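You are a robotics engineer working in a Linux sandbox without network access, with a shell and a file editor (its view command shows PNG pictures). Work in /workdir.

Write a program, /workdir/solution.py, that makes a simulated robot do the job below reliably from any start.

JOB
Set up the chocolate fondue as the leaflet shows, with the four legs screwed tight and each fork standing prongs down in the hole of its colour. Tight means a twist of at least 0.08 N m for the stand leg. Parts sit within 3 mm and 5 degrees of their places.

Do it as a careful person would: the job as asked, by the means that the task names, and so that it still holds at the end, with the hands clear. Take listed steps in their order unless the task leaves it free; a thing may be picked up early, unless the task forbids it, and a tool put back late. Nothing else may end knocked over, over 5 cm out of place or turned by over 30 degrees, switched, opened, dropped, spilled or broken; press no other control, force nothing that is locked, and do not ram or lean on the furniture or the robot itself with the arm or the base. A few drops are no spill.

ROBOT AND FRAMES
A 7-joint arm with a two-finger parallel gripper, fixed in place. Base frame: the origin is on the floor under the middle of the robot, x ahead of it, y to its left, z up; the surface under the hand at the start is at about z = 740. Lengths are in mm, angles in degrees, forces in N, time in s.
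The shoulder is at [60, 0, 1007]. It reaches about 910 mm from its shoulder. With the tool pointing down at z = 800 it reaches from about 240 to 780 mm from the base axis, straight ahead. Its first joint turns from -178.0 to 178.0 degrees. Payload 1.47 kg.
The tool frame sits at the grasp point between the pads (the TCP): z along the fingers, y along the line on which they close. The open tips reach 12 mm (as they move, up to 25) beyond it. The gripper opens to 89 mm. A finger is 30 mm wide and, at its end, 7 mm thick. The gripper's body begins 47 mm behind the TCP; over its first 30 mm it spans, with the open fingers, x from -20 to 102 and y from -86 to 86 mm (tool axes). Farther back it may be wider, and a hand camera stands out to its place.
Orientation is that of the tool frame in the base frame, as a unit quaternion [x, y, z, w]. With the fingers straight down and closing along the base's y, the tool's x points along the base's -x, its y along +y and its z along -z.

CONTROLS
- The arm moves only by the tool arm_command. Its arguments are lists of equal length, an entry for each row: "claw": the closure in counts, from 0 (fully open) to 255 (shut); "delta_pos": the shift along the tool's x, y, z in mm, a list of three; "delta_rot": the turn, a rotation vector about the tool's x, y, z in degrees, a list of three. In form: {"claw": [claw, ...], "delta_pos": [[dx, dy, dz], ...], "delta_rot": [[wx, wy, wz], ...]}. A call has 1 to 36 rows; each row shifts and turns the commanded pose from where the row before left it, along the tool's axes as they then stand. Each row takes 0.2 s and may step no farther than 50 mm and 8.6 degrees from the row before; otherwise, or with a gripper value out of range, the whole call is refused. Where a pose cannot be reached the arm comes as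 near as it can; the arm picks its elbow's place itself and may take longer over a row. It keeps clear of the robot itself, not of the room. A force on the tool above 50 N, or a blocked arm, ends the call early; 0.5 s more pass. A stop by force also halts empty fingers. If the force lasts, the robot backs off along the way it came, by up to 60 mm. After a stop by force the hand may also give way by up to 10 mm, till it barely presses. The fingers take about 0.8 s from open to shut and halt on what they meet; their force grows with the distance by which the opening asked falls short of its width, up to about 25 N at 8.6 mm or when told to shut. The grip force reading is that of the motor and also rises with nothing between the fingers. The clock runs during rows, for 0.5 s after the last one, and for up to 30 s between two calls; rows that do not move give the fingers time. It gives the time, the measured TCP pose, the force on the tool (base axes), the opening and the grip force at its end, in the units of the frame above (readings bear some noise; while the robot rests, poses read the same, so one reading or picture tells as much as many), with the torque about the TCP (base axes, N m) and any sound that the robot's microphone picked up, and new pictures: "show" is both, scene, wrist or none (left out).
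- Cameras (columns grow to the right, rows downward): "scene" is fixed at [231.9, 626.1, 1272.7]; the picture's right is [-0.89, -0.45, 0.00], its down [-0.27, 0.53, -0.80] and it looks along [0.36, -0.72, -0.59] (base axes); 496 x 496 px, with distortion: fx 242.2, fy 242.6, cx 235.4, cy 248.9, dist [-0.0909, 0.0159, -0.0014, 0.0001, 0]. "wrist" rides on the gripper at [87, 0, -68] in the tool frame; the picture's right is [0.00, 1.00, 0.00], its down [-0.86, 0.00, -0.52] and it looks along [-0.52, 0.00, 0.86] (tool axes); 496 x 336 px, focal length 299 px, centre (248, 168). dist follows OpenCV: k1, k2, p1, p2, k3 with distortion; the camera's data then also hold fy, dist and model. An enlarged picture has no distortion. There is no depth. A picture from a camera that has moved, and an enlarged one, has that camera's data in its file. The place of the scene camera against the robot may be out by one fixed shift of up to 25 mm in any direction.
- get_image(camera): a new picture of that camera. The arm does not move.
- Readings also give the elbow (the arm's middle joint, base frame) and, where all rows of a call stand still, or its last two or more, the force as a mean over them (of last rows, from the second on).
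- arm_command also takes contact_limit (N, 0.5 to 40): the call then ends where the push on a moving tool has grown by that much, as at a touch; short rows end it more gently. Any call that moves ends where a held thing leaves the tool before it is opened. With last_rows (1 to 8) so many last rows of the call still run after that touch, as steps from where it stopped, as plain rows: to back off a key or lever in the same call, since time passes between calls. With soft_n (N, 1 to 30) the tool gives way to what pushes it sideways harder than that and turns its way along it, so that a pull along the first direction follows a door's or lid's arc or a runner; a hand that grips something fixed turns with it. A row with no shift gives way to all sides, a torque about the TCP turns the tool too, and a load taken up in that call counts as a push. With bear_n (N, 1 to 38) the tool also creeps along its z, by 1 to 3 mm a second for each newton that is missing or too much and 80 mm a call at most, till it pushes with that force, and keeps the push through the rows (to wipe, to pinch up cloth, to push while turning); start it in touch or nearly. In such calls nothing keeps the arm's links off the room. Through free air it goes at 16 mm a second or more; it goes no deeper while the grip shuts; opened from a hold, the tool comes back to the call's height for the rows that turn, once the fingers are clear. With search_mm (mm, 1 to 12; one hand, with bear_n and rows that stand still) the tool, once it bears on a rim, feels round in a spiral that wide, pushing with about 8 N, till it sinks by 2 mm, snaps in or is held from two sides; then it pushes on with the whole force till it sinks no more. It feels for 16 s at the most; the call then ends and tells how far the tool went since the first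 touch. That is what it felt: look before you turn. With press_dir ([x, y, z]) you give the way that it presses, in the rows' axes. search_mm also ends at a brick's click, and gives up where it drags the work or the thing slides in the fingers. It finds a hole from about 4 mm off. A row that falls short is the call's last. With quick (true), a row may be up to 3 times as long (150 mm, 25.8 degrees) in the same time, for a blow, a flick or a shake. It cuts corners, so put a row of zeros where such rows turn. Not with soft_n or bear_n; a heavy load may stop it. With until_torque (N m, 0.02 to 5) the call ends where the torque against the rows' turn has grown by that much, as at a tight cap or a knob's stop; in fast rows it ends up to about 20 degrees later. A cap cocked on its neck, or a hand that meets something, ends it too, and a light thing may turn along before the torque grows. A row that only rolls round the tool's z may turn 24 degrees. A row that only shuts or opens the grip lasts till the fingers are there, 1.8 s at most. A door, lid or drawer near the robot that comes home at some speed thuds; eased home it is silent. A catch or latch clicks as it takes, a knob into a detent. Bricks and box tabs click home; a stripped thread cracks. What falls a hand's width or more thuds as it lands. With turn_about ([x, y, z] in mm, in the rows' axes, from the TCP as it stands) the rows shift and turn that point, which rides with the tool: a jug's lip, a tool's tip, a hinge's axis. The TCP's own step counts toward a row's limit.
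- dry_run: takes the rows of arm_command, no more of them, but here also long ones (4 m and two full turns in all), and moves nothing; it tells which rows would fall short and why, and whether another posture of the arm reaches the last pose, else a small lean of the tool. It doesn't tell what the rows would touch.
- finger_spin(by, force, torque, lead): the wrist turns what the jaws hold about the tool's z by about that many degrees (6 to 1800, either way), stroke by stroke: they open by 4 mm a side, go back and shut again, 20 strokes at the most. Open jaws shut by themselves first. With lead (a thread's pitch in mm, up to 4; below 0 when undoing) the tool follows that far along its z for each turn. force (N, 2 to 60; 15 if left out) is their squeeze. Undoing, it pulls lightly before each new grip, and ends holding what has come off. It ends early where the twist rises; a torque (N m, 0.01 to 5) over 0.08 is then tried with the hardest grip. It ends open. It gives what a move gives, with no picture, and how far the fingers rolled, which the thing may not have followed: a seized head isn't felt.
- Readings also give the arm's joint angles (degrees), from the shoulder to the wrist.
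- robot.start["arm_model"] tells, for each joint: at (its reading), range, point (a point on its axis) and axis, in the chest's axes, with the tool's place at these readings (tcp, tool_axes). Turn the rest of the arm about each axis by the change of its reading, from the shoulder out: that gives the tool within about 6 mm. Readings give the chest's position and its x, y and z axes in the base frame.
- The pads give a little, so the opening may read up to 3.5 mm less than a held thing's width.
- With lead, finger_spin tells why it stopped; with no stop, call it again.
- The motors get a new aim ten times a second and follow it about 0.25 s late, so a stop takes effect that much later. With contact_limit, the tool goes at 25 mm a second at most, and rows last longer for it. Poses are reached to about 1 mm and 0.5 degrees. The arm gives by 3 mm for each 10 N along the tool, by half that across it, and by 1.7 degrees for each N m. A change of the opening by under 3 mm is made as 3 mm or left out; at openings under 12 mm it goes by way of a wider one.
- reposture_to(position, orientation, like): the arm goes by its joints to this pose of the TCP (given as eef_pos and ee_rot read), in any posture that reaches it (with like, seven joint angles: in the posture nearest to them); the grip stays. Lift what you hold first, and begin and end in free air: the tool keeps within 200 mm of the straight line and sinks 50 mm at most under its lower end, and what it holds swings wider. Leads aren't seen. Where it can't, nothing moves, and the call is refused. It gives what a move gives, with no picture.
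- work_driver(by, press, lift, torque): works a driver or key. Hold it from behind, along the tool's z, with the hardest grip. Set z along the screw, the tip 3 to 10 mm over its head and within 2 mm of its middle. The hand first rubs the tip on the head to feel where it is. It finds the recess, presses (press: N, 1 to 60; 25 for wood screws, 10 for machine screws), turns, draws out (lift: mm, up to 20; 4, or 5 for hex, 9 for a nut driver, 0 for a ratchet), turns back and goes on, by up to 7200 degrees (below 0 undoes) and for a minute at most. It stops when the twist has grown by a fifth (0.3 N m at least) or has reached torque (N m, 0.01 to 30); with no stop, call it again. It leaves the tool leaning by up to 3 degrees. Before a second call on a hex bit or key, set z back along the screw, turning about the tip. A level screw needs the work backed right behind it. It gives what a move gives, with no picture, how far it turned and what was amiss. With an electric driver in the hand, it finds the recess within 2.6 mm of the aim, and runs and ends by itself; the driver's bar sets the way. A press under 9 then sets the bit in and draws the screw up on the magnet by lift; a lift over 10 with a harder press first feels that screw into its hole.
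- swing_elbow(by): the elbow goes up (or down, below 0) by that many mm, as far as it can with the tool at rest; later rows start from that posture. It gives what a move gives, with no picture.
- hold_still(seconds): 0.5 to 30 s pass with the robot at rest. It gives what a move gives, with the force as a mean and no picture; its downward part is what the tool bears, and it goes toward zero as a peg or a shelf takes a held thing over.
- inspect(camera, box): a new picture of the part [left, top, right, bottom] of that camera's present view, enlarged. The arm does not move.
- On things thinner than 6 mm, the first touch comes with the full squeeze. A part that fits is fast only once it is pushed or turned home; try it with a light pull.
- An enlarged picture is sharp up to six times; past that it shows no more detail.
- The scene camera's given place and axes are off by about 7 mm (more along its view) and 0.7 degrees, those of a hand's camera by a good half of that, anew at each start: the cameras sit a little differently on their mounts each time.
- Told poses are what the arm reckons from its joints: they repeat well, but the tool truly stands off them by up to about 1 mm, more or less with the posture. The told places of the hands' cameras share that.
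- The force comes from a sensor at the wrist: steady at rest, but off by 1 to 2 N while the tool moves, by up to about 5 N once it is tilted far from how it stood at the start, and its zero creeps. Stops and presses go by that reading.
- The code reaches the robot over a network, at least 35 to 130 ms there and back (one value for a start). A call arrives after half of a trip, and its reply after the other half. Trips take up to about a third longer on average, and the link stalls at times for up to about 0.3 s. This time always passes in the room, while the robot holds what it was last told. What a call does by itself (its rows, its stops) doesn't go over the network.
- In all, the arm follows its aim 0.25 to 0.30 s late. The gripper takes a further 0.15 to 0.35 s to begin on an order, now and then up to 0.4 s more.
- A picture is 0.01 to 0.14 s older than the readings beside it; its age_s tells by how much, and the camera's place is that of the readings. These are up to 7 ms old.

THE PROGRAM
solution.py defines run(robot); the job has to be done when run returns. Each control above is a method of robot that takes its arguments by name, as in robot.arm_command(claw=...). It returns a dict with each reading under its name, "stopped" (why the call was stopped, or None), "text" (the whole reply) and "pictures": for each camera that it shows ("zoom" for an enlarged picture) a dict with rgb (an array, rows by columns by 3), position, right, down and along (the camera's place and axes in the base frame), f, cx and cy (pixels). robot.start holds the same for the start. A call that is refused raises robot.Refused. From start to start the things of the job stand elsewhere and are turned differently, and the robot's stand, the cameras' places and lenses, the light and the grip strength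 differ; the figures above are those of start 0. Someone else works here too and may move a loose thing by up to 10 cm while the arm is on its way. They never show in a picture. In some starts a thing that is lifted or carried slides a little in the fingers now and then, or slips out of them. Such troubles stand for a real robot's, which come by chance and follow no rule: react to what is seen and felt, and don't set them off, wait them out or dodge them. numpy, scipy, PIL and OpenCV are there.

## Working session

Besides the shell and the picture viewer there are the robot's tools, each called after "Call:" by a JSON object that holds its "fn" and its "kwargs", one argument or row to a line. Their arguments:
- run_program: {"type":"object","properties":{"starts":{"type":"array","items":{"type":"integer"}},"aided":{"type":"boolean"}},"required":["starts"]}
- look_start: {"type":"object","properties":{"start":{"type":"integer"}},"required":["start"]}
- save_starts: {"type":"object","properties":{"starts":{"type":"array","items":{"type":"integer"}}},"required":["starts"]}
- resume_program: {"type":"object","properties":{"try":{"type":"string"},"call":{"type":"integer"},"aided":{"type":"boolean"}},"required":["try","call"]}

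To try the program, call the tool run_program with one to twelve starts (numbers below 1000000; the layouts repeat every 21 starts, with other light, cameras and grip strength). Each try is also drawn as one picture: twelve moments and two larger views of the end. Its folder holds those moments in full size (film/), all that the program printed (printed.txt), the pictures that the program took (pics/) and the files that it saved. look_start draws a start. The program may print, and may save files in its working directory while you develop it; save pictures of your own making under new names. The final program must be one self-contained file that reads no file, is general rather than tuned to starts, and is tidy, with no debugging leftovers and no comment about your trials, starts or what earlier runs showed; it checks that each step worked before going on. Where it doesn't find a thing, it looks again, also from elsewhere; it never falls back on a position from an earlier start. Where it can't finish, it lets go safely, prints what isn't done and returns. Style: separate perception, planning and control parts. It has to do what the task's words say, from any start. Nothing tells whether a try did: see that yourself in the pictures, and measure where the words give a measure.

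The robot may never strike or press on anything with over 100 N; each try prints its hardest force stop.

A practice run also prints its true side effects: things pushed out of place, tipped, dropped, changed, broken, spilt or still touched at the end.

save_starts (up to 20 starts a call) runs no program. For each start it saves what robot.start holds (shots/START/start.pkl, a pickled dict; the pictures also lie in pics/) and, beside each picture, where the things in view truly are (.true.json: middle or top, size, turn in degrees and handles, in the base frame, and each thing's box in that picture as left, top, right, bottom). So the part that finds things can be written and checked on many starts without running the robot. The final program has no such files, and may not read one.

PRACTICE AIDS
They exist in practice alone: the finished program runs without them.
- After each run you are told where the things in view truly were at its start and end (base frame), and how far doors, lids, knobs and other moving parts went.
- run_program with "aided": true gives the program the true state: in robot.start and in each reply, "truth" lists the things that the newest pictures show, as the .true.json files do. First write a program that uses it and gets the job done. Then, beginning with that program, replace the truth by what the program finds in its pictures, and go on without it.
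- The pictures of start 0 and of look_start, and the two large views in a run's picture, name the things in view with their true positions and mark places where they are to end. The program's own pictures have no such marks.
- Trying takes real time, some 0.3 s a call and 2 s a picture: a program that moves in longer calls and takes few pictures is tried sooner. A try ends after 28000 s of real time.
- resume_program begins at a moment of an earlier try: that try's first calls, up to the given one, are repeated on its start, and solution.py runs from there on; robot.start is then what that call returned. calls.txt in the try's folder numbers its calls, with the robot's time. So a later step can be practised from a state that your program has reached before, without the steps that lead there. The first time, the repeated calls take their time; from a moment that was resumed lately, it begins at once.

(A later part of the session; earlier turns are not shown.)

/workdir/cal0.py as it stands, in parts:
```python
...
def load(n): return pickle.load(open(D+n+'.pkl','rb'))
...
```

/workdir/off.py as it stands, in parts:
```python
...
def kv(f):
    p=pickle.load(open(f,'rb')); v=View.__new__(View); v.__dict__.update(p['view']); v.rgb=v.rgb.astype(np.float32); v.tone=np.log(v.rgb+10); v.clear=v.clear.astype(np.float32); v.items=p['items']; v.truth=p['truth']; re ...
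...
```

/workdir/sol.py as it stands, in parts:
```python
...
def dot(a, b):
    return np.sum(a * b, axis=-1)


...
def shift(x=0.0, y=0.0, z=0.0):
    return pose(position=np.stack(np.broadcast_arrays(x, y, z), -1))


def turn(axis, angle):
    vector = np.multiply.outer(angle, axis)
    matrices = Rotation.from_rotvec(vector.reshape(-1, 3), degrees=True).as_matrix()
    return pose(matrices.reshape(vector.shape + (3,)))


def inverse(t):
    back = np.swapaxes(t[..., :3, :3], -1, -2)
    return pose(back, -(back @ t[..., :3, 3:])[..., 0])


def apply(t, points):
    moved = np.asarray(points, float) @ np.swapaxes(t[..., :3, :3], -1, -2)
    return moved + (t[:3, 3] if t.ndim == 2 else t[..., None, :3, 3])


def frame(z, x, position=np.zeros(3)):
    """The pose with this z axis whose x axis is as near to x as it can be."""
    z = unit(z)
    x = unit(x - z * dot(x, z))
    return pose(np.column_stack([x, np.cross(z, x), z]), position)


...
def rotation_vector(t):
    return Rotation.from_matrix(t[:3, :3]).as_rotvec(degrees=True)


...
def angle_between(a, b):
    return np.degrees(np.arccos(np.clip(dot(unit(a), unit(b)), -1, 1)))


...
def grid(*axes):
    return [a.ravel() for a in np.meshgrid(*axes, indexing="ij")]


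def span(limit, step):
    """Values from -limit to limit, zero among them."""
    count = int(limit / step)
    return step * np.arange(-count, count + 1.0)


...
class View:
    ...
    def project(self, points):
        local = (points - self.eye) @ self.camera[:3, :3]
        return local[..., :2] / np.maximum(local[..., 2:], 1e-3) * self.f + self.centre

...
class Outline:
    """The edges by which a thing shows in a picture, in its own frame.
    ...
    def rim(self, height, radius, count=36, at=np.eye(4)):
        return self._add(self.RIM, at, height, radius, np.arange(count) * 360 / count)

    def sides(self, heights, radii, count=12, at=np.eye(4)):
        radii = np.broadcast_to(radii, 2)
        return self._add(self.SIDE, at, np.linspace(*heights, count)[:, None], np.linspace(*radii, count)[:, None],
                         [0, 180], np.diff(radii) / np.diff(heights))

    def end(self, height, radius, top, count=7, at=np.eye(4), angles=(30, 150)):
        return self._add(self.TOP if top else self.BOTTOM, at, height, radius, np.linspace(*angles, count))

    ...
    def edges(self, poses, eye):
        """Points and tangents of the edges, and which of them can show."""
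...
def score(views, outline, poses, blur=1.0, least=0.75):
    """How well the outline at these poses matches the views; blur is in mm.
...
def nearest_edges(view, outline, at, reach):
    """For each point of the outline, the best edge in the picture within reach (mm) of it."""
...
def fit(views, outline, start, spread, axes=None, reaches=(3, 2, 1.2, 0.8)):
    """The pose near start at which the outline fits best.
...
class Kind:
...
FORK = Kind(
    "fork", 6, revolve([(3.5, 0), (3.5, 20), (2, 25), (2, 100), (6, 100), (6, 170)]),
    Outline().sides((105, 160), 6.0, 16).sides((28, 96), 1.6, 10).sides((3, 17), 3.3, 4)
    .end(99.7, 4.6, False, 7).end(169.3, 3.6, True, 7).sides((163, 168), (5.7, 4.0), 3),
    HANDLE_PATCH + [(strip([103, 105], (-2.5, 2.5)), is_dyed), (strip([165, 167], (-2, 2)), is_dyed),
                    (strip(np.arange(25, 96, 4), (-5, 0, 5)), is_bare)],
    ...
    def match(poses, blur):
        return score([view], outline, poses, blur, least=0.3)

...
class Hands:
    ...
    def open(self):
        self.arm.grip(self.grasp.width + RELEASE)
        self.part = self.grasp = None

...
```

View /workdir/v/a.png

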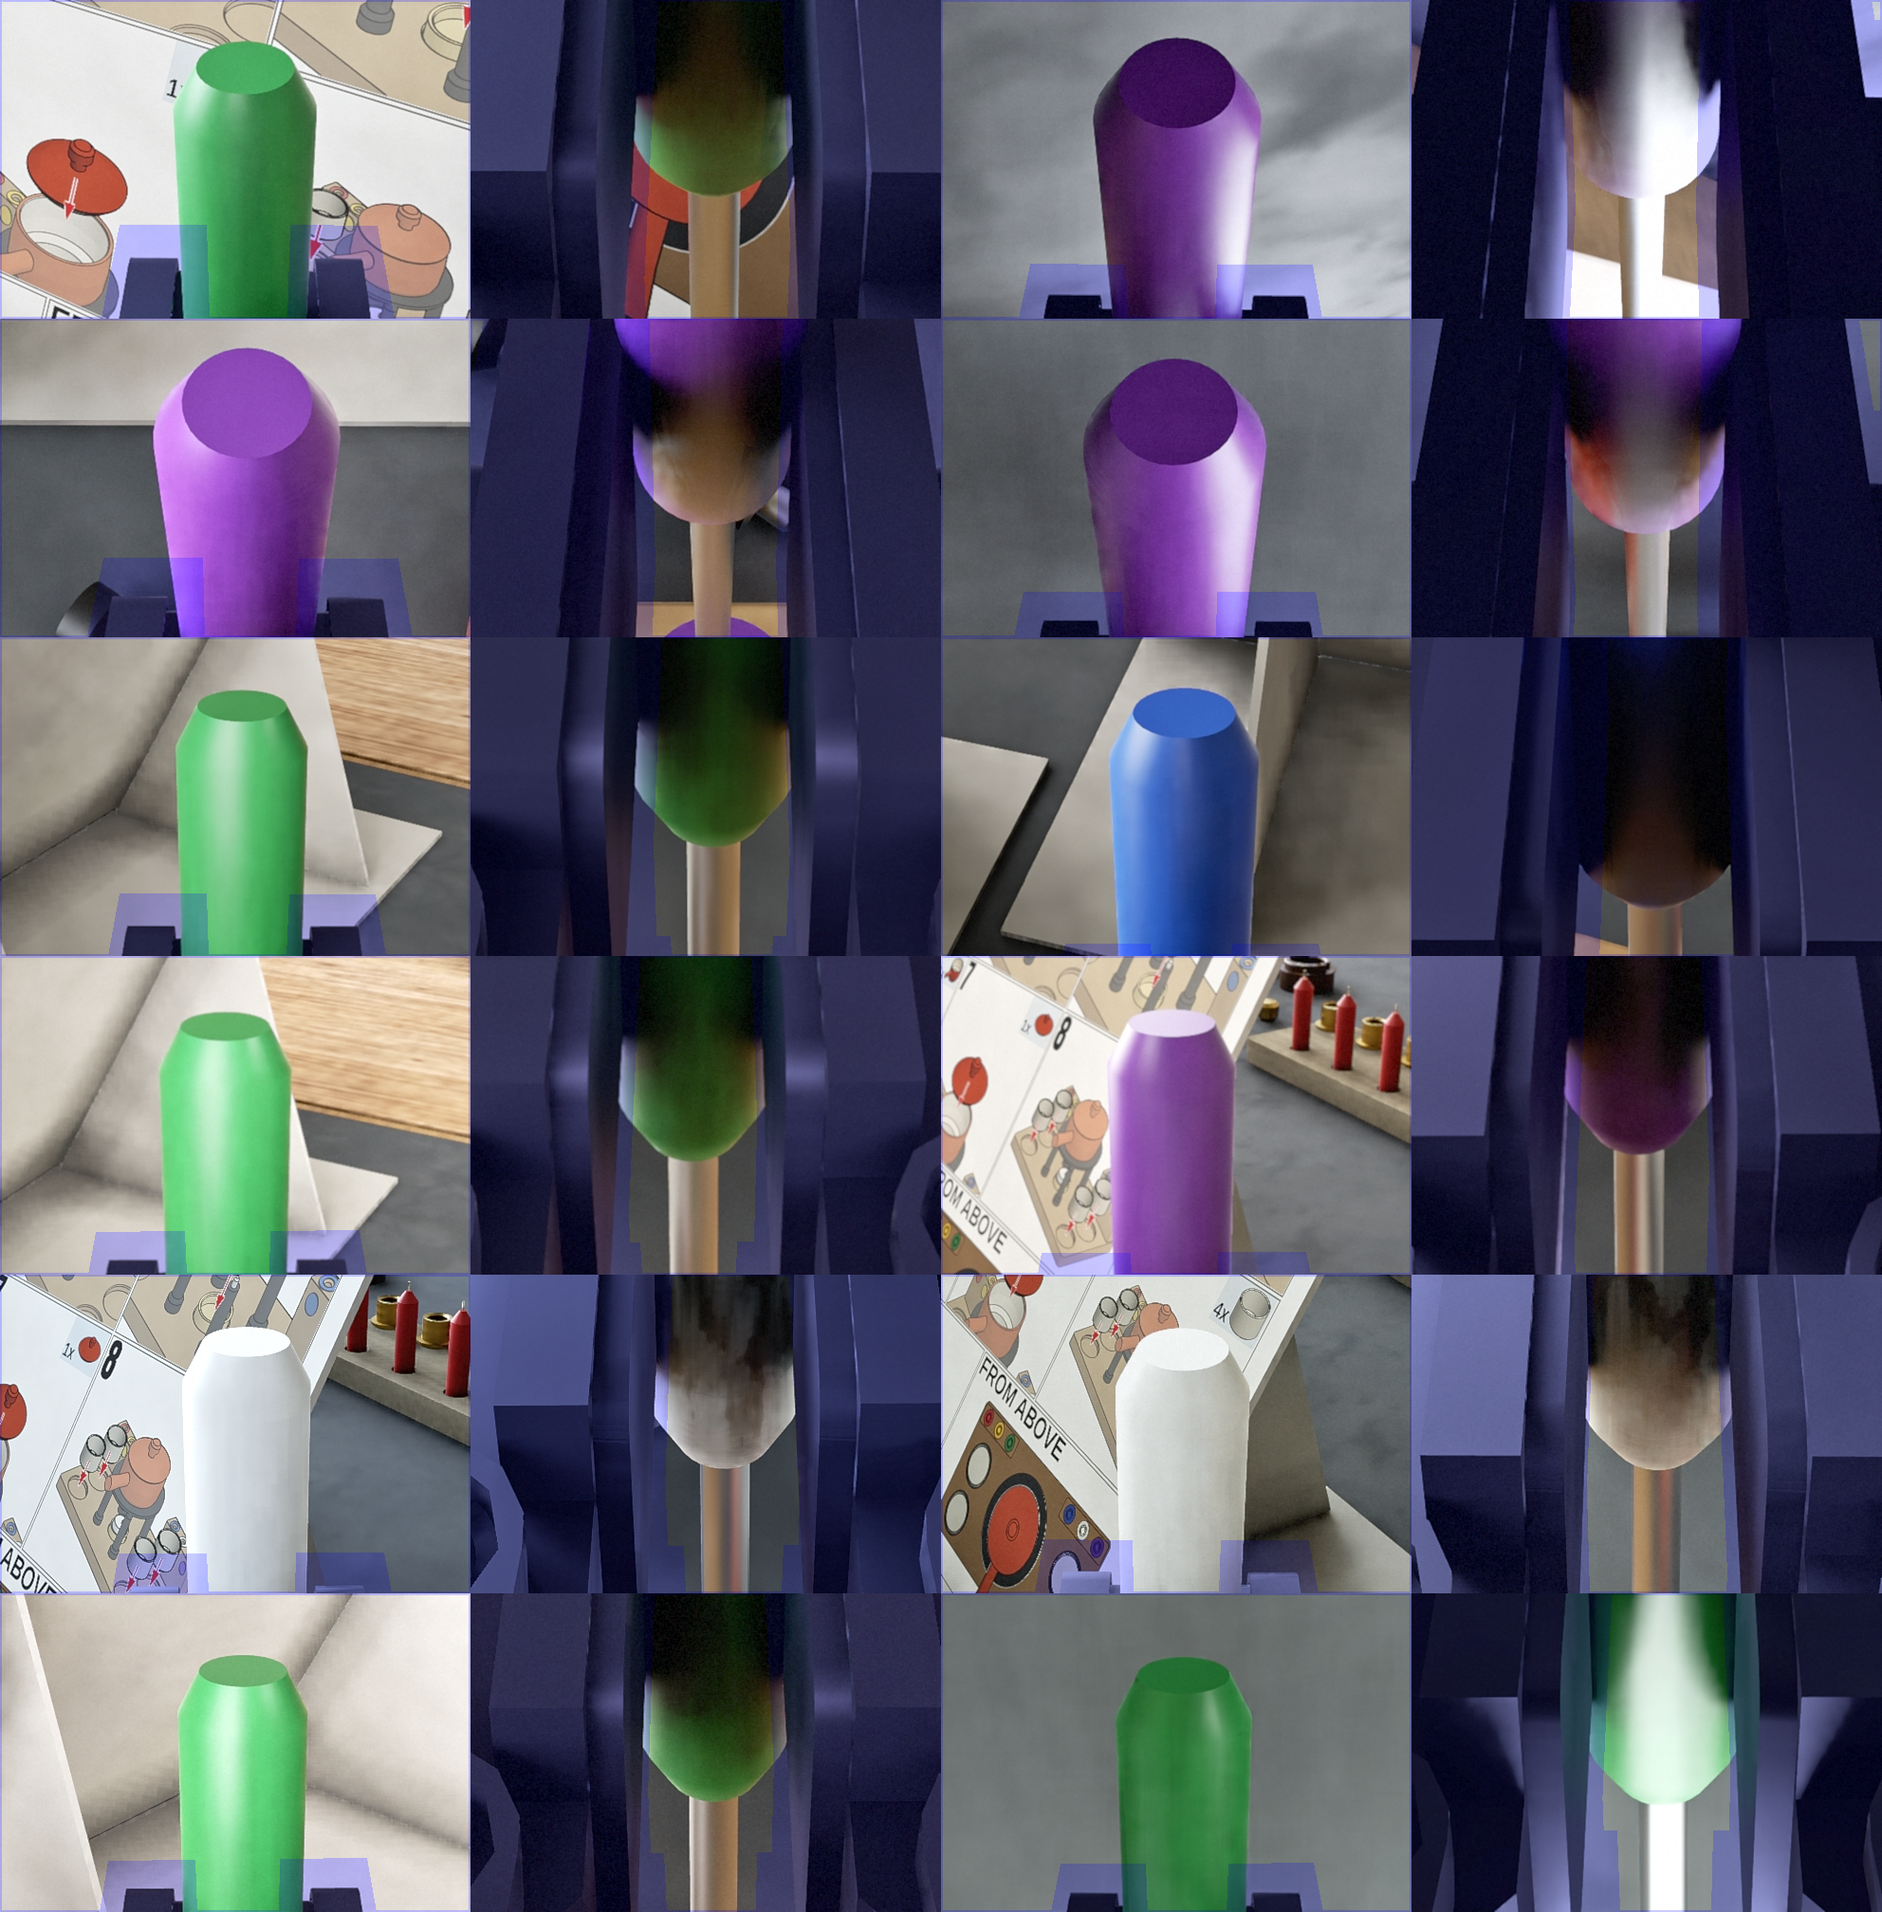

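```bash
cd /workdir && cat > t61.py <<'E'
from off import *
import sys
D=pickle.load(open('hf2.pkl','rb'))
R=float(os.environ.get('R',4.2)); W=float(os.environ.get('W',6.0)); F=float(os.environ.get('F',100))
TOP=Outline().rim(170,R,32).sides((166.2,169.3),(5.7,4.45),4).sides((150,164),W,8)
FOOT=Outline().sides((101,103.5),(4.3,5.6),2).end(F,3.8,False,11).sides((90,96),1.6,2)
BOTH=Outline(); BOTH.rows=np.vstack([TOP.rows,FOOT.rows])
def climb(match,moves,strides,stages):
    m=match(moves,stages[0][2]); strides=np.array(grid(*[span(s,s) for s in strides]))
    for count,size,blur in stages:
        tries=moves[:,np.argsort(-m)[:count],None]+size*strides[:,None]; m=match(tries.reshape(len(moves),-1),blur).reshape(tries.shape[1:])
        moves,m=tries[:,np.arange(count),m.argmax(1)],m.max(1)
    return moves[:,np.argmax(m)],m.max()
def fine(V,rough):
    v=V[1]; top=apply(rough,170*Z); ax=frame(v.tool[:3,1],top-v.eye,top); rest=inverse(ax)@rough
    P=lambda p: ax@shift(p[0],p[1],p[2])@turn(Z,p[3])@rest
    p,s=climb(lambda p,b: score([v],TOP,P(p),b,least=1),np.array(grid(span(15,3),span(2.4,.6),span(1.8,.6),span(16,4))),(1.5,.3,.3,2),((30,1,.35),(20,.6,.25),(10,.35,.15),(10,.2,.15)))
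    a=P(p[:,None])[0]
    ax=frame(v.tool[:3,1],top-v.eye,apply(a,170*Z))
    b=fit([v],TOP,a,[3,1,1,1,1,3],ax,(.5,.35,.25))
    c=fit(V[1:],BOTH,b,[3,1,1,1,1,3],ax,(1,.6,.35,.25))
    return a,b,c,s
out=[]
for d in D[int(sys.argv[1])::2]:
    V=[kv(f) for f in d['f']]; prior,rough=V[0].items[0][1],V[0].items[1][1]; t0=time.time()
    a,b,c,s=fine(V,rough); tool=V[0].tool[:3,:3]
    sw=lambda t: (tool.T@rotation_vector(t@inverse(prior)))[1]
    T=min((t for t in V[0].truth if 'fork' in t['name']),key=lambda t:np.linalg.norm(t['centre']-apply(prior,FORK.middle)),default=dict(tilt=-1))
    d.update(a=a,b=b,c=c,prior=prior,tool=V[0].tool,T=T); out.append(d)
    print(d['f'][0][14:23],d['plan'],'t%d/%.0f'%(T['tilt'],angle_between(prior[:3,2],Z)),'old %.1f %.1f new %.1f %.1f %.1f'%tuple(map(sw,(rough,V[1].items[1][1],a,b,c))),'%.2f %.2f %.2f'%(s,score(V[2:],FOOT,b,.3,least=1),score(V[2:],FOOT,c,.3,least=1)),'tip',(tool.T@(c-prior)[:3,3]).round(1),''.join(d['nxt']),flush=True)
pickle.dump(out,open('hf3_%s.pkl'%sys.argv[1],'wb'))
E
(python3 t61.py 0 > o1.txt & python3 t61.py 1 > o2.txt; wait); sort o1.txt o2.txt | sed 's/  */ /g; s/\[ /[/g'
```

```text
2001/v008 ln6 t0/0 old -1.5 -1.2 new 1.0 -0.4 -0.4 0.64 0.16 0.12 tip [-2.3 0.6 0.9] TTIWT
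2001/v017 ln0 t0/0 old -1.5 -1.2 new -1.8 -2.2 -2.0 0.65 -0.04 0.06 tip [-0.5 -0.3 -7.2] J2TTTTTTTTIWT
2001/v026 ln6 t1/0 old -0.3 -0.5 new -2.3 -1.9 -1.8 0.61 0.08 0.10 tip [-1.3 1.3 -6.5] IWT
2001/v035 ln-6 t0/0 old -0.7 -8.5 new -0.8 -0.6 -0.6 0.60 0.44 0.36 tip [-1.1 -0.3 -2.2] IWF
2001/v052 ln24 t1/0 old -1.1 -2.0 new -2.8 -2.7 -2.3 0.73 0.11 0.13 tip [-6. -1.9 -5.3] TTIWF
2001/v056 ln24 t95/98 old 0.7 1.0 new 1.8 -0.1 -0.1 0.74 -0.05 -0.04 tip [3. -0.1 -4.6] 
2001/v065 ln24 t0/0 old -0.8 -0.6 new -2.8 -2.7 -2.8 0.69 0.03 0.09 tip [-4.3 -1.4 -8.5] IWF
2001/v069 ln24 t91/90 old -2.2 -2.0 new -3.8 -3.8 -3.6 0.67 0.12 0.11 tip [-2. 1.4 -9.3] 
2001/v079 ln30 t0/0 old -1.3 -1.6 new -3.3 -3.8 -3.9 0.70 0.04 0.03 tip [-7.3 -1.7 -9.4] TTIWF
2001/v083 ln30 t89/90 old 0.5 -10.3 new 5.0 2.4 2.0 0.71 0.09 0.04 tip [4. 1. 5.] 
2001/v093 ln30 t0/0 old -1.1 -3.2 new 1.0 -0.3 -0.4 0.74 0.05 0.07 tip [-3.7 -0.7 1.4] TTIWF
2001/v097 ln30 t88/90 old 1.5 0.5 new -0.5 -0.6 -0.4 0.74 0.07 0.03 tip [2.8 0.6 -5.4] 
2001/v107 ln30 t0/0 old 0.5 0.3 new -4.2 -3.6 -3.7 0.69 0.06 0.04 tip [-6.7 -1.9 -9.2] IWF
2001/v111 ln30 t92/90 old -2.3 -2.1 new -4.7 -4.6 -4.3 0.71 0.05 0.02 tip [-6.3 0.9 -7.7] 
2001/v121 ln30 t0/0 old -1.0 1.2 new 1.1 -0.6 -0.6 0.74 0.09 0.09 tip [-5.3 1. 1.7] IWF
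2001/v125 ln30 t91/90 old -2.1 -2.5 new -4.1 -4.3 -4.1 0.73 0.05 0.02 tip [-7.4 1. -6.9] 
2001/v135 ln30 t1/0 old -1.3 0.2 new -4.1 -3.5 -3.2 0.69 0.09 0.07 tip [-6.3 -1.9 -7.9] IWF
2001/v139 ln30 t91/90 old -2.1 -0.8 new -4.1 -4.2 -4.0 0.71 0.03 0.05 tip [-6.9 0.4 -5.4] 
2002/v009 ln-6 t0/0 old -1.6 -1.1 new -1.3 -1.4 -1.2 0.73 0.20 0.30 tip [-1.3 -0.3 -3.4] J9IWF
2002/v013 ln-6 t82/90 old 6.1 4.9 new 8.1 7.1 7.8 0.73 0.07 0.43 tip [-2.5 0.6 16.5] 
2002/v021 ln-6 t0/0 old -2.1 -1.0 new -0.8 -1.6 -1.3 0.69 0.05 0.33 tip [-1. -0.5 -3.3] IWT
2002/v030 ln-6 t0/0 old -2.2 -1.5 new -1.7 -1.9 -1.3 0.69 0.35 0.46 tip [-0.8 0.1 -3.7] J9TTTTTTTIWF
2002/v034 ln-6 t93/90 old -11.7 -7.5 new -7.7 -7.6 -7.3 0.67 0.01 0.02 tip [8.5 0.9 -20.8] 
2002/v052 ln18 t13/0 old 1.1 -7.0 new 19.2 17.9 17.9 0.30 0.00 0.00 tip [16.7 1.6 57.3] IWF
2002/v056 ln18 t96/90 old -0.3 1.3 new -5.8 -6.7 -7.1 0.74 0.04 0.10 tip [-5.2 -3.8 -26.5] 
2002/v064 ln18 t13/0 old -12.9 -0.6 new -15.7 -15.7 -15.9 0.75 -0.12 -0.09 tip [-8.8 -1.5 -45.5] IWF
2002/v068 ln18 t103/90 old 0.6 -1.9 new -15.0 -14.9 -14.9 0.73 0.00 0.00 tip [-15.5 0.5 -44.9] 
2002/v076 ln18 t14/0 old -0.6 1.1 new 5.3 4.5 4.4 0.29 0.07 0.07 tip [-3.3 -0.9 25.1] IWF
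2002/v080 ln18 t104/90 old -2.0 -0.3 new -16.5 -16.7 -16.7 0.70 0.00 0.00 tip [-12.5 -3.9 -51.4] 
2002/v088 ln18 t0/0 old -1.3 -1.0 new -2.6 -2.8 -2.7 0.70 0.08 0.11 tip [-2.9 -2.1 -7.7] TTIWT
2003/v008 ln-6 t0/0 old -2.0 -1.3 new -1.9 -1.7 -1.4 0.76 0.06 0.35 tip [-1.2 -0.3 -2.4] J-3.5TIWT
2003/v017 ln-6 t1/0 old -2.5 -1.6 new -1.7 -1.8 -1.4 0.75 0.21 0.46 tip [-1.3 0.8 -2.5] TTIWT
2003/v026 ln0 t1/0 old -1.1 -1.0 new 0.8 -1.6 -1.6 0.51 0.07 0.18 tip [-0.4 -1.2 -6.1] J-9TTTTTTTTT
2003/v042 ln0 t90/90 old -0.7 -4.8 new -1.6 -1.5 -1.3 0.72 0.15 0.20 tip [1.1 0.8 -7.1] 
2003/v048 ln18 t0/0 old 1.2 -0.5 new -2.1 -2.1 -2.2 0.72 0.12 0.08 tip [-3.9 -0.9 -6.8] IWT
2003/v057 ln-6 t0/0 old -0.2 -0.7 new -0.3 -0.0 -0.6 0.65 0.30 0.40 tip [-0.8 -1.1 -2. ] J9TTTTTTTIWF
2003/v061 ln-6 t83/90 old 6.5 -5.6 new -7.9 -7.3 -7.1 0.57 -0.03 -0.02 tip [8.7 0.2 -21.9] 
2003/v069 ln-6 t0/0 old -0.5 -0.7 new 0.7 0.2 -0.4 0.66 0.29 0.44 tip [-0.8 -1. -1.8] TTTTIWT
2004/v008 ln0 t0/0 old -1.0 -1.3 new 0.5 -1.7 -1.3 0.72 0.04 0.03 tip [-1.5 1.6 -4.8] J-3.5TIWT
2004/v017 ln-6 t1/0 old -0.5 -0.7 new 1.9 0.8 0.7 0.60 0.01 0.07 tip [-4.3 2.7 8. ] J3.5TTTTTTTTIWT
2004/v026 ln-6 t0/1 old -0.3 -0.7 new -1.1 -1.0 -0.5 0.57 0.07 0.42 tip [-1. 0.4 -1.6] J2TTIWT
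2004/v035 ln-6 t0/0 old -0.2 -0.8 new 1.5 1.2 1.1 0.63 -0.10 -0.11 tip [-5.5 1.2 9.4] IWT
2004/v044 ln-6 t0/0 old -0.8 -1.2 new -1.3 -1.2 -0.9 0.71 0.10 0.52 tip [-1.1 1. -3.2] J-3.5TIWT
2005/v009 ln-6 t0/0 old -2.0 -1.8 new -1.9 -1.8 -1.4 0.70 -0.03 0.32 tip [-1.3 -0.9 -3.8] TTIWT
2005/v018 ln-6 t1/0 old -1.8 -1.6 new -0.6 -1.3 -1.2 0.68 0.46 0.37 tip [-1.6 1.4 -3.4] J-3.5TIWT
2005/v027 ln0 t0/0 old -0.7 -0.7 new -1.5 -1.5 -1.5 0.60 0.04 0.05 tip [-1.7 1.7 -6.1] J-2TTTTTIWT
2005/v036 ln-6 t0/0 old -0.5 -1.0 new -0.6 -0.7 -0.5 0.63 0.21 0.40 tip [-1.3 0.1 -1.9] J2TTTTTTTTIWT
2005/v045 ln-6 t1/1 old -0.2 -1.3 new -1.0 -1.9 -1.9 0.72 0.15 0.18 tip [-1.1 -2.4 -6.8] J-9TTTTTTTTIWF
2005/v049 ln-6 t99/90 old -11.2 -8.5 new -3.5 -5.8 -5.9 0.49 0.15 0.28 tip [1. 1.3 -13.3] 
2005/v060 ln24 t0/0 old -2.0 -1.3 new -0.9 -2.5 -2.3 0.60 -0.09 -0.10 tip [-4.4 -1.8 -4.8] IWT
2006/v008 ln-6 t0/0 old -1.0 -1.2 new -0.7 -1.4 -1.0 0.76 0.10 0.40 tip [-2.9 -0.5 -2.3] TTIWT
2006/v017 ln-6 t1/1 old -1.2 -1.2 new -1.6 -1.5 -1.0 0.71 0.20 0.51 tip [-3.1 -0.2 -2.2] J9TTTTTTTIWF
2006/v021 ln-6 t81/90 old 7.5 9.2 new 8.4 8.4 9.1 0.68 0.04 0.50 tip [-1.6 -0.5 19.7] 
2006/v069 ln-6 t1/0 old -1.8 -1.7 new -1.7 -1.8 -1.3 0.71 0.35 0.51 tip [-1.5 0.1 -3.6] TTIWT
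2007/v008 ln0 t1/0 old -1.3 -11.3 new -1.0 -1.8 -1.7 0.69 0.13 0.15 tip [-0.3 -0.3 -7.7] TIWF
2007/v012 ln0 t79/90 old 8.0 -1.0 new 9.5 9.3 9.7 0.71 0.16 0.43 tip [0.3 1.3 15.8] 
2007/v020 ln12 t0/0 old -1.0 -1.5 new -2.5 -2.1 -2.4 0.74 -0.03 0.11 tip [-2.1 1.5 -10. ] TTIWT
2007/v029 ln-6 t0/1 old -2.2 -1.4 new 0.2 -0.6 -0.6 0.66 0.31 0.47 tip [-1.3 0.3 -3.2] J-3.5IWT
2007/v038 ln0 t1/0 old -0.2 -1.0 new -0.7 -1.0 -0.6 0.46 0.10 0.12 tip [-1.1 2.5 -4. ] TTIWT
2007/v047 ln-6 t0/0 old -2.2 -1.4 new 0.5 -0.7 -0.4 0.58 0.18 0.44 tip [-1.3 -0. -3.4] J2TTTTTTTTIWT
2008/v008 ln-6 t1/0 old -0.7 -0.5 new -0.6 -0.5 -0.3 0.73 0.07 0.36 tip [-1.3 0.9 0.1] J3.5TTTTTTTTIWT
2008/v017 ln-6 t0/0 old -1.6 -1.0 new -1.5 -1.5 -1.0 0.71 0.28 0.44 tip [-0.8 0.8 -2.8] J9TTTTTTTTT
2008/v021 ln-6 t80/90 old 8.3 8.3 new 8.8 8.5 9.1 0.69 0.11 0.46 tip [-3.3 0.5 19.2] 
2008/v029 ln-6 t1/0 old -1.0 -0.5 new -0.7 -1.2 -0.6 0.64 0.28 0.49 tip [-3.1 0.7 -1. ] TTIWT
2008/v038 ln0 t0/0 old -0.8 -13.3 new 1.5 -0.1 -0.3 0.41 0.06 0.47 tip [-0.3 -0.1 -1.3] J-3.5TTTTTTTTT
2008/v042 ln0 t81/90 old 9.8 -0.1 new 9.0 8.2 8.4 0.57 0.12 0.15 tip [-3.4 0.5 14.1] 
2008/v051 ln0 t0/0 old -0.2 -8.9 new -1.0 -1.4 -1.4 0.46 0.18 0.20 tip [-1.4 0.5 -5.5] TTTTIWF
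2009/v008 ln0 t1/0 old -0.8 -0.8 new -2.0 -2.0 -1.8 0.67 -0.02 -0.01 tip [-1. -2. -5.5] J-9TTTTTTTTT
2009/v012 ln0 t98/90 old -8.8 -8.6 new -10.0 -9.8 -9.5 0.66 0.03 0.06 tip [-0.4 -0. -21.9] 
2009/v020 ln30 t1/0 old -0.5 -8.2 new -2.8 -3.5 -3.2 0.66 0.04 0.06 tip [-10.1 -0.9 -4.2] IWF
2009/v024 ln30 t85/90 old -1.2 -1.0 new 1.6 1.4 1.7 0.71 -0.03 0.06 tip [3.1 -1.7 8. ] 
2009/v032 ln24 t1/1 old -0.8 -8.5 new -1.1 -3.5 -3.5 0.60 0.09 0.08 tip [-7.7 -1.4 -7.5] IWF
2009/v036 ln24 t86/90 old 2.4 1.6 new 1.3 1.4 1.5 0.75 0.08 0.06 tip [3. -1.4 7.7] 
2009/v044 ln24 t0/0 old -1.3 -10.6 new -3.0 -3.0 -3.1 0.63 -0.03 -0.00 tip [-7.8 -0.9 -6. ] IWF
2009/v048 ln24 t81/90 old 6.8 6.9 new 7.1 5.5 5.7 0.62 -0.06 -0.02 tip [0.7 -2.3 8.1] 
2009/v056 ln24 t1/1 old -2.3 -2.0 new -1.8 -3.8 -3.9 0.64 0.05 0.05 tip [-8.4 -1.6 -8.3] TTIWT
2010/v008 ln-6 t0/0 old -1.6 -1.0 new -1.2 -1.4 -1.0 0.71 0.11 0.49 tip [-0.4 0.6 -3.2] J-3.5TIWT
2010/v017 ln-6 t1/0 old -2.0 -1.9 new -1.7 -1.6 -1.3 0.70 0.12 0.46 tip [0.3 0.7 -3.7] TTIWT
2010/v026 ln0 t0/0 old -0.7 -0.5 new 0.2 -1.2 -1.1 0.48 0.17 0.19 tip [-0.5 0.2 -5.1] J-3.5TTTTTTTTT
2010/v030 ln0 t93/90 old -9.0 -2.4 new -4.5 -4.6 -4.7 0.72 0.11 0.08 tip [0.3 0.6 -11.8] 
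2010/v038 ln0 t0/0 old -0.2 -0.2 new 1.7 -0.3 -0.2 0.45 0.39 0.57 tip [-0.9 -0.1 -2. ] IWT
2010/v047 ln-6 t1/0 old 0.6 1.0 new 0.7 0.8 0.4 0.64 0.23 0.45 tip [-0.8 -1.3 -1.2] J-2TIWT
2010/v056 ln-18 t90/90 old -4.6 -0.6 new -5.7 -5.5 -5.1 0.70 0.02 -0.00 tip [6.1 -0.9 -14.7] 
2010/v062 ln6 t0/0 old 0.4 -2.6 new -1.6 -1.4 -0.8 0.74 0.12 0.42 tip [-2.4 0.2 -2.2] J9IWF
2010/v066 ln6 t82/90 old -1.7 -5.0 new 6.6 6.6 6.9 0.70 -0.01 0.14 tip [4.8 -2.8 10.3] 
2010/v075 ln6 t1/0 old -5.2 -0.6 new -0.1 -1.4 -1.0 0.70 0.09 0.56 tip [-3.2 -2.8 -2.6] TTTTTTIWT
2011/v009 ln-6 t0/0 old -1.5 -1.0 new -1.4 -1.5 -1.3 0.72 0.26 0.40 tip [-1.3 -0.5 -2.9] J-3.5TIWT
2011/v018 ln-6 t0/0 old -0.3 -1.0 new -0.8 -0.4 -0.4 0.62 0.37 0.38 tip [-0.9 0.8 -2.4] J-3.5TIWT
2011/v028 ln-6 t0/0 old 1.3 0.0 new -0.7 -0.7 -0.7 0.56 0.08 0.10 tip [-0.3 0.8 -4.8] J3.5TTTTTTTTT
2011/v048 ln24 t0/0 old -0.7 -0.3 new 2.4 0.4 0.6 0.61 0.17 0.19 tip [-5.8 3.2 11.2] IWF
2011/v052 ln24 t90/90 old -2.0 -1.1 new -1.9 -1.3 -1.9 0.61 0.10 0.22 tip [-2.7 0.5 -3.1] 
2011/v064 ln18 t0/0 old -0.5 -0.8 new 2.4 -0.3 -0.9 0.59 0.23 0.32 tip [-8.6 3.2 5. ] IWT
2012/v009 ln6 t1/0 old -1.2 -0.3 new -1.7 -1.6 -1.3 0.61 0.07 0.11 tip [-1.3 0.3 -4.2] J9IWF
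2012/v013 ln6 t81/90 old 7.3 8.0 new 6.5 6.2 6.5 0.62 0.02 0.02 tip [1.2 0.6 11.9] 
2012/v021 ln6 t1/0 old -0.8 -1.2 new -2.0 -1.7 -1.3 0.53 0.05 0.13 tip [-2. -0.3 -3.8] TTIWT
2012/v031 ln0 t0/0 old -2.0 -1.5 new -0.3 -2.2 -2.1 0.74 0.12 0.12 tip [-1. 0.3 -6.9] TTIWT
2012/v041 ln6 t0/0 old -0.5 -0.7 new -1.8 -2.0 -2.0 0.57 0.07 0.08 tip [-0.7 1.3 -8.2] J2TTTTTTTTT
2012/v045 ln6 t87/90 old 3.5 3.8 new 1.6 1.3 1.4 0.53 0.06 0.08 tip [0.8 1.4 2.7] 
2012/v056 ln6 t1/0 old -0.5 -1.9 new -2.5 -2.8 -2.8 0.63 0.03 0.09 tip [-2.5 2.3 -10.7] TTIWT
```

```bash
cd /workdir && cat > t62.py <<'E'
from off import *
D=pickle.load(open('hf3_0.pkl','rb'))+pickle.load(open('hf3_1.pkl','rb'))
D=[d for d in D if d['first'] and d['T']['tilt'] in (0,1)]
def top(R,W,hc): return Outline().rim(170,R,32).sides((170-hc*.8,170-hc*.2),(W-(W-R)*.2,W-(W-R)*.8),4).sides((152,163),W,8)
def foot(F,r,hf,s,W=6): return Outline().end(F,r,False,11,angles=(40,140)).sides((88,96),s,3)
res=[]
for d in D[::2]:
    V=[kv(f) for f in d['f']]; v=V[1]; prior=d['prior']; ax=frame(v.tool[:3,1],-Z,apply(prior,170*Z)); rest=inverse(ax)@prior
    # along the axis so that the top lies on the ray found
    a=apply(d['b'],170*Z); uv=v.project(a); 
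    P=lambda p: ax@shift(p[0],0,p[1])@turn(Y,p[2])@rest
    x=least_squares(lambda p: v.project(apply(P([p[0],p[1],0]),170*Z))-uv,[0,0]).x
    p=np.r_[x,0,4.2,6,4.5]
    for reach in (.6,.4,.3):
        f,n,sc,w=nearest_edges(v,top(*p[3:]),P(p),reach)
        p=least_squares(lambda p: np.r_[np.sqrt(w)*dot(v.project(top(*p[3:]).edges(P(p),v.eye)[0])-f,n)*sc/.05,p[2]/2,(p[5]-4.5)/2],p,loss='cauchy').x
    at=P(p); v=V[2]; q=np.array([100,3.8,0,1.6,0.]); 
    Q=lambda q: ax@shift(z=q[4])@inverse(ax)@at
    G=np.array(grid(span(3,.25),span(1.5,.25))); s=score([v],foot(*q[:4]),ax@shift(G[0],0,G[1])@inverse(ax)@at,.25,least=1); q[0]-=G[0,s.argmax()]; q[4]=G[1,s.argmax()]
    for reach in (.5,.3):
        f,n,sc,w=nearest_edges(v,foot(*q[:4]),Q(q),reach)
        q=least_squares(lambda q: np.r_[np.sqrt(w)*dot(v.project(foot(*q[:4]).edges(Q(q),v.eye)[0])-f,n)*sc/.05,(q[1]-3.8)/1,q[2]],q,loss='cauchy').x
    print(d['f'][0][14:23],d['plan'],p.round(2),q.round(2),'%.2f'%s.max()); res.append(np.r_[p,q])
print(np.median(res,0))
E
python3 t62.py | sed 's/  */ /g; s/\[ /[/g'
```

```text
2001/v008 ln6 [1.14 -0.45 0.45 4.04 6.06 3.03] [101.69 5.44 -0. 1.88 0.07] 0.55
2001/v052 ln24 [3.88 -0.85 0.27 4.1 6.13 3.08] [99.87 4.46 0. 1.51 0.82] 0.40
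2001/v079 ln30 [2.6 -0.75 0.28 4.11 6.22 4.33] [98.59 3.68 -0. 1.6 -1.19] 0.31
2001/v107 ln30 [2.11 -0.6 0.39 4.12 6.21 4.68] [94.81 3.37 0. 1.53 -0.01] 0.35
2001/v135 ln30 [2.49 -0.61 0.41 4.12 6.22 4.91] [96.89 3.66 -0. 1.57 -0.07] 0.37
2002/v021 ln-6 [1.11 0.21 0.36 4.01 6.09 3.7 ] [98.35 3.43 -0. 1.61 -0.15] 0.60
2003/v026 ln0 [1.08 -0.85 -0.29 4.12 6.14 3.56] [99.5 4.23 -0. 1.87 -0.11] 0.63
2004/v008 ln0 [2.06 0.4 -0.05 4.07 6.11 3.3 ] [98.73 4.08 0. 1.95 -0.03] 0.60
2004/v044 ln-6 [1.58 -0.16 -0.13 4.05 6.03 4. ] [98.81 3.9 0. 1.73 0.3 ] 0.63
2005/v036 ln-6 [1.62 0.3 0.34 4.1 6.05 3.53] [98.24 3. 0. 1.56 0.99] 0.55
2007/v008 ln0 [1.6 -1.19 -0.62 4.1 6.24 3.59] [97.37 3.35 -0. 1.52 -0.57] 0.64
2007/v038 ln0 [2.16 0.69 -0.26 4.16 6.21 3.57] [99.24 3.8 0. 1.89 -0.18] 0.63
2008/v038 ln0 [0.63 -0.7 0.04 4.09 6.11 3.05] [99.61 4.19 0. 1.54 -0.01] 0.63
2010/v008 ln-6 [0.84 0.05 -0.11 4.04 6.11 4.12] [98.78 3.97 -0. 1.78 0.17] 0.69
2010/v038 ln0 [1.6 -0.43 -0.06 4.16 6.18 3.6 ] [98.94 4.16 -0. 2.04 -0.03] 0.64
2011/v028 ln-6 [1.79 -0.23 -0.04 4.22 6.22 3.83] [101.09 5.08 -0. 1.62 -0.01] 0.62
2012/v021 ln6 [1.77 -0.39 -0.28 4.08 6.1 2.7 ] [100.61 5.32 0. 1.84 0.15] 0.56
2012/v056 ln6 [3.44 0.45 -0.26 4.13 6.25 3.06] [97.04 3.74 -0. 1.56 -0.18] 0.59
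2001/v035 ln-6 [1.43 0.08 0.51 4.12 6.05 3.64] [98.2 3.2 -0. 1.8 0.89] 0.56
2002/v088 ln18 [0.71 -0.54 0.39 4.05 6.08 2.79] [99.88 4.64 -0. 1.77 -0.22] 0.39
2003/v057 ln-6 [1.1 -0.34 0.36 4.13 5.99 4.02] [99.33 3.94 -0. 1.77 0.68] 0.62
2004/v017 ln-6 [1.05 0.05 -0.07 4.08 6. 3.82] [101.57 3.78 0. 1.64 0.31] 0.53
2005/v009 ln-6 [1.59 -0.81 0.04 4.01 6.05 3.76] [98.26 3.47 0. 1.6 0.47] 0.49
2005/v045 ln-6 [2.2 -0.65 0.42 4.04 6.1 3.79] [98.2 3.16 -0. 1.59 -0.25] 0.60
2006/v017 ln-6 [2.96 0.11 0.14 3.98 5.98 3.92] [99.77 3.97 0. 1.15 0.07] 0.61
2007/v029 ln-6 [1.97 -0.17 0.01 4.09 6.06 3.72] [98.04 3.51 -0. 1.58 0.05] 0.65
2008/v017 ln-6 [1.06 0.25 0.02 4.03 6.06 3.83] [99.18 4.05 0. 1.6 0.23] 0.63
2009/v008 ln0 [1.15 -0.41 0.09 4.02 6.05 3.46] [100.36 4.39 0. 1.62 -0.14] 0.49
2009/v032 ln24 [3.79 0.64 0.48 4.03 6.05 3.05] [98.99 4.03 -0. 1.52 -0.61] 0.27
2009/v056 ln24 [4.04 0.36 0.46 4.02 6.06 3.02] [96.33 3.47 0. 1.61 -0.68] 0.22
2010/v047 ln-6 [1.62 -0.31 0.2 4.28 6.12 3.89] [98.76 3.81 -0. 1.8 -0.16] 0.56
2010/v075 ln6 [3. -1.38 0.62 4.09 6.04 3.16] [98.51 4. 0. 2.06 0.13] 0.62
2011/v048 ln24 [1.42 0.77 0.21 3.67 5.53 2.89] [109.75 5.38 -0. 1.72 0.08] 0.23
2012/v031 ln0 [1.43 0.48 0.32 4.03 6.11 3.94] [97.69 3.53 -0. 1.46 0.1 ] 0.59
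[1.61 -0.27 0.17 4.09 6.09 3.62 98.8 3.92 -0. 1.61 -0.01]
```

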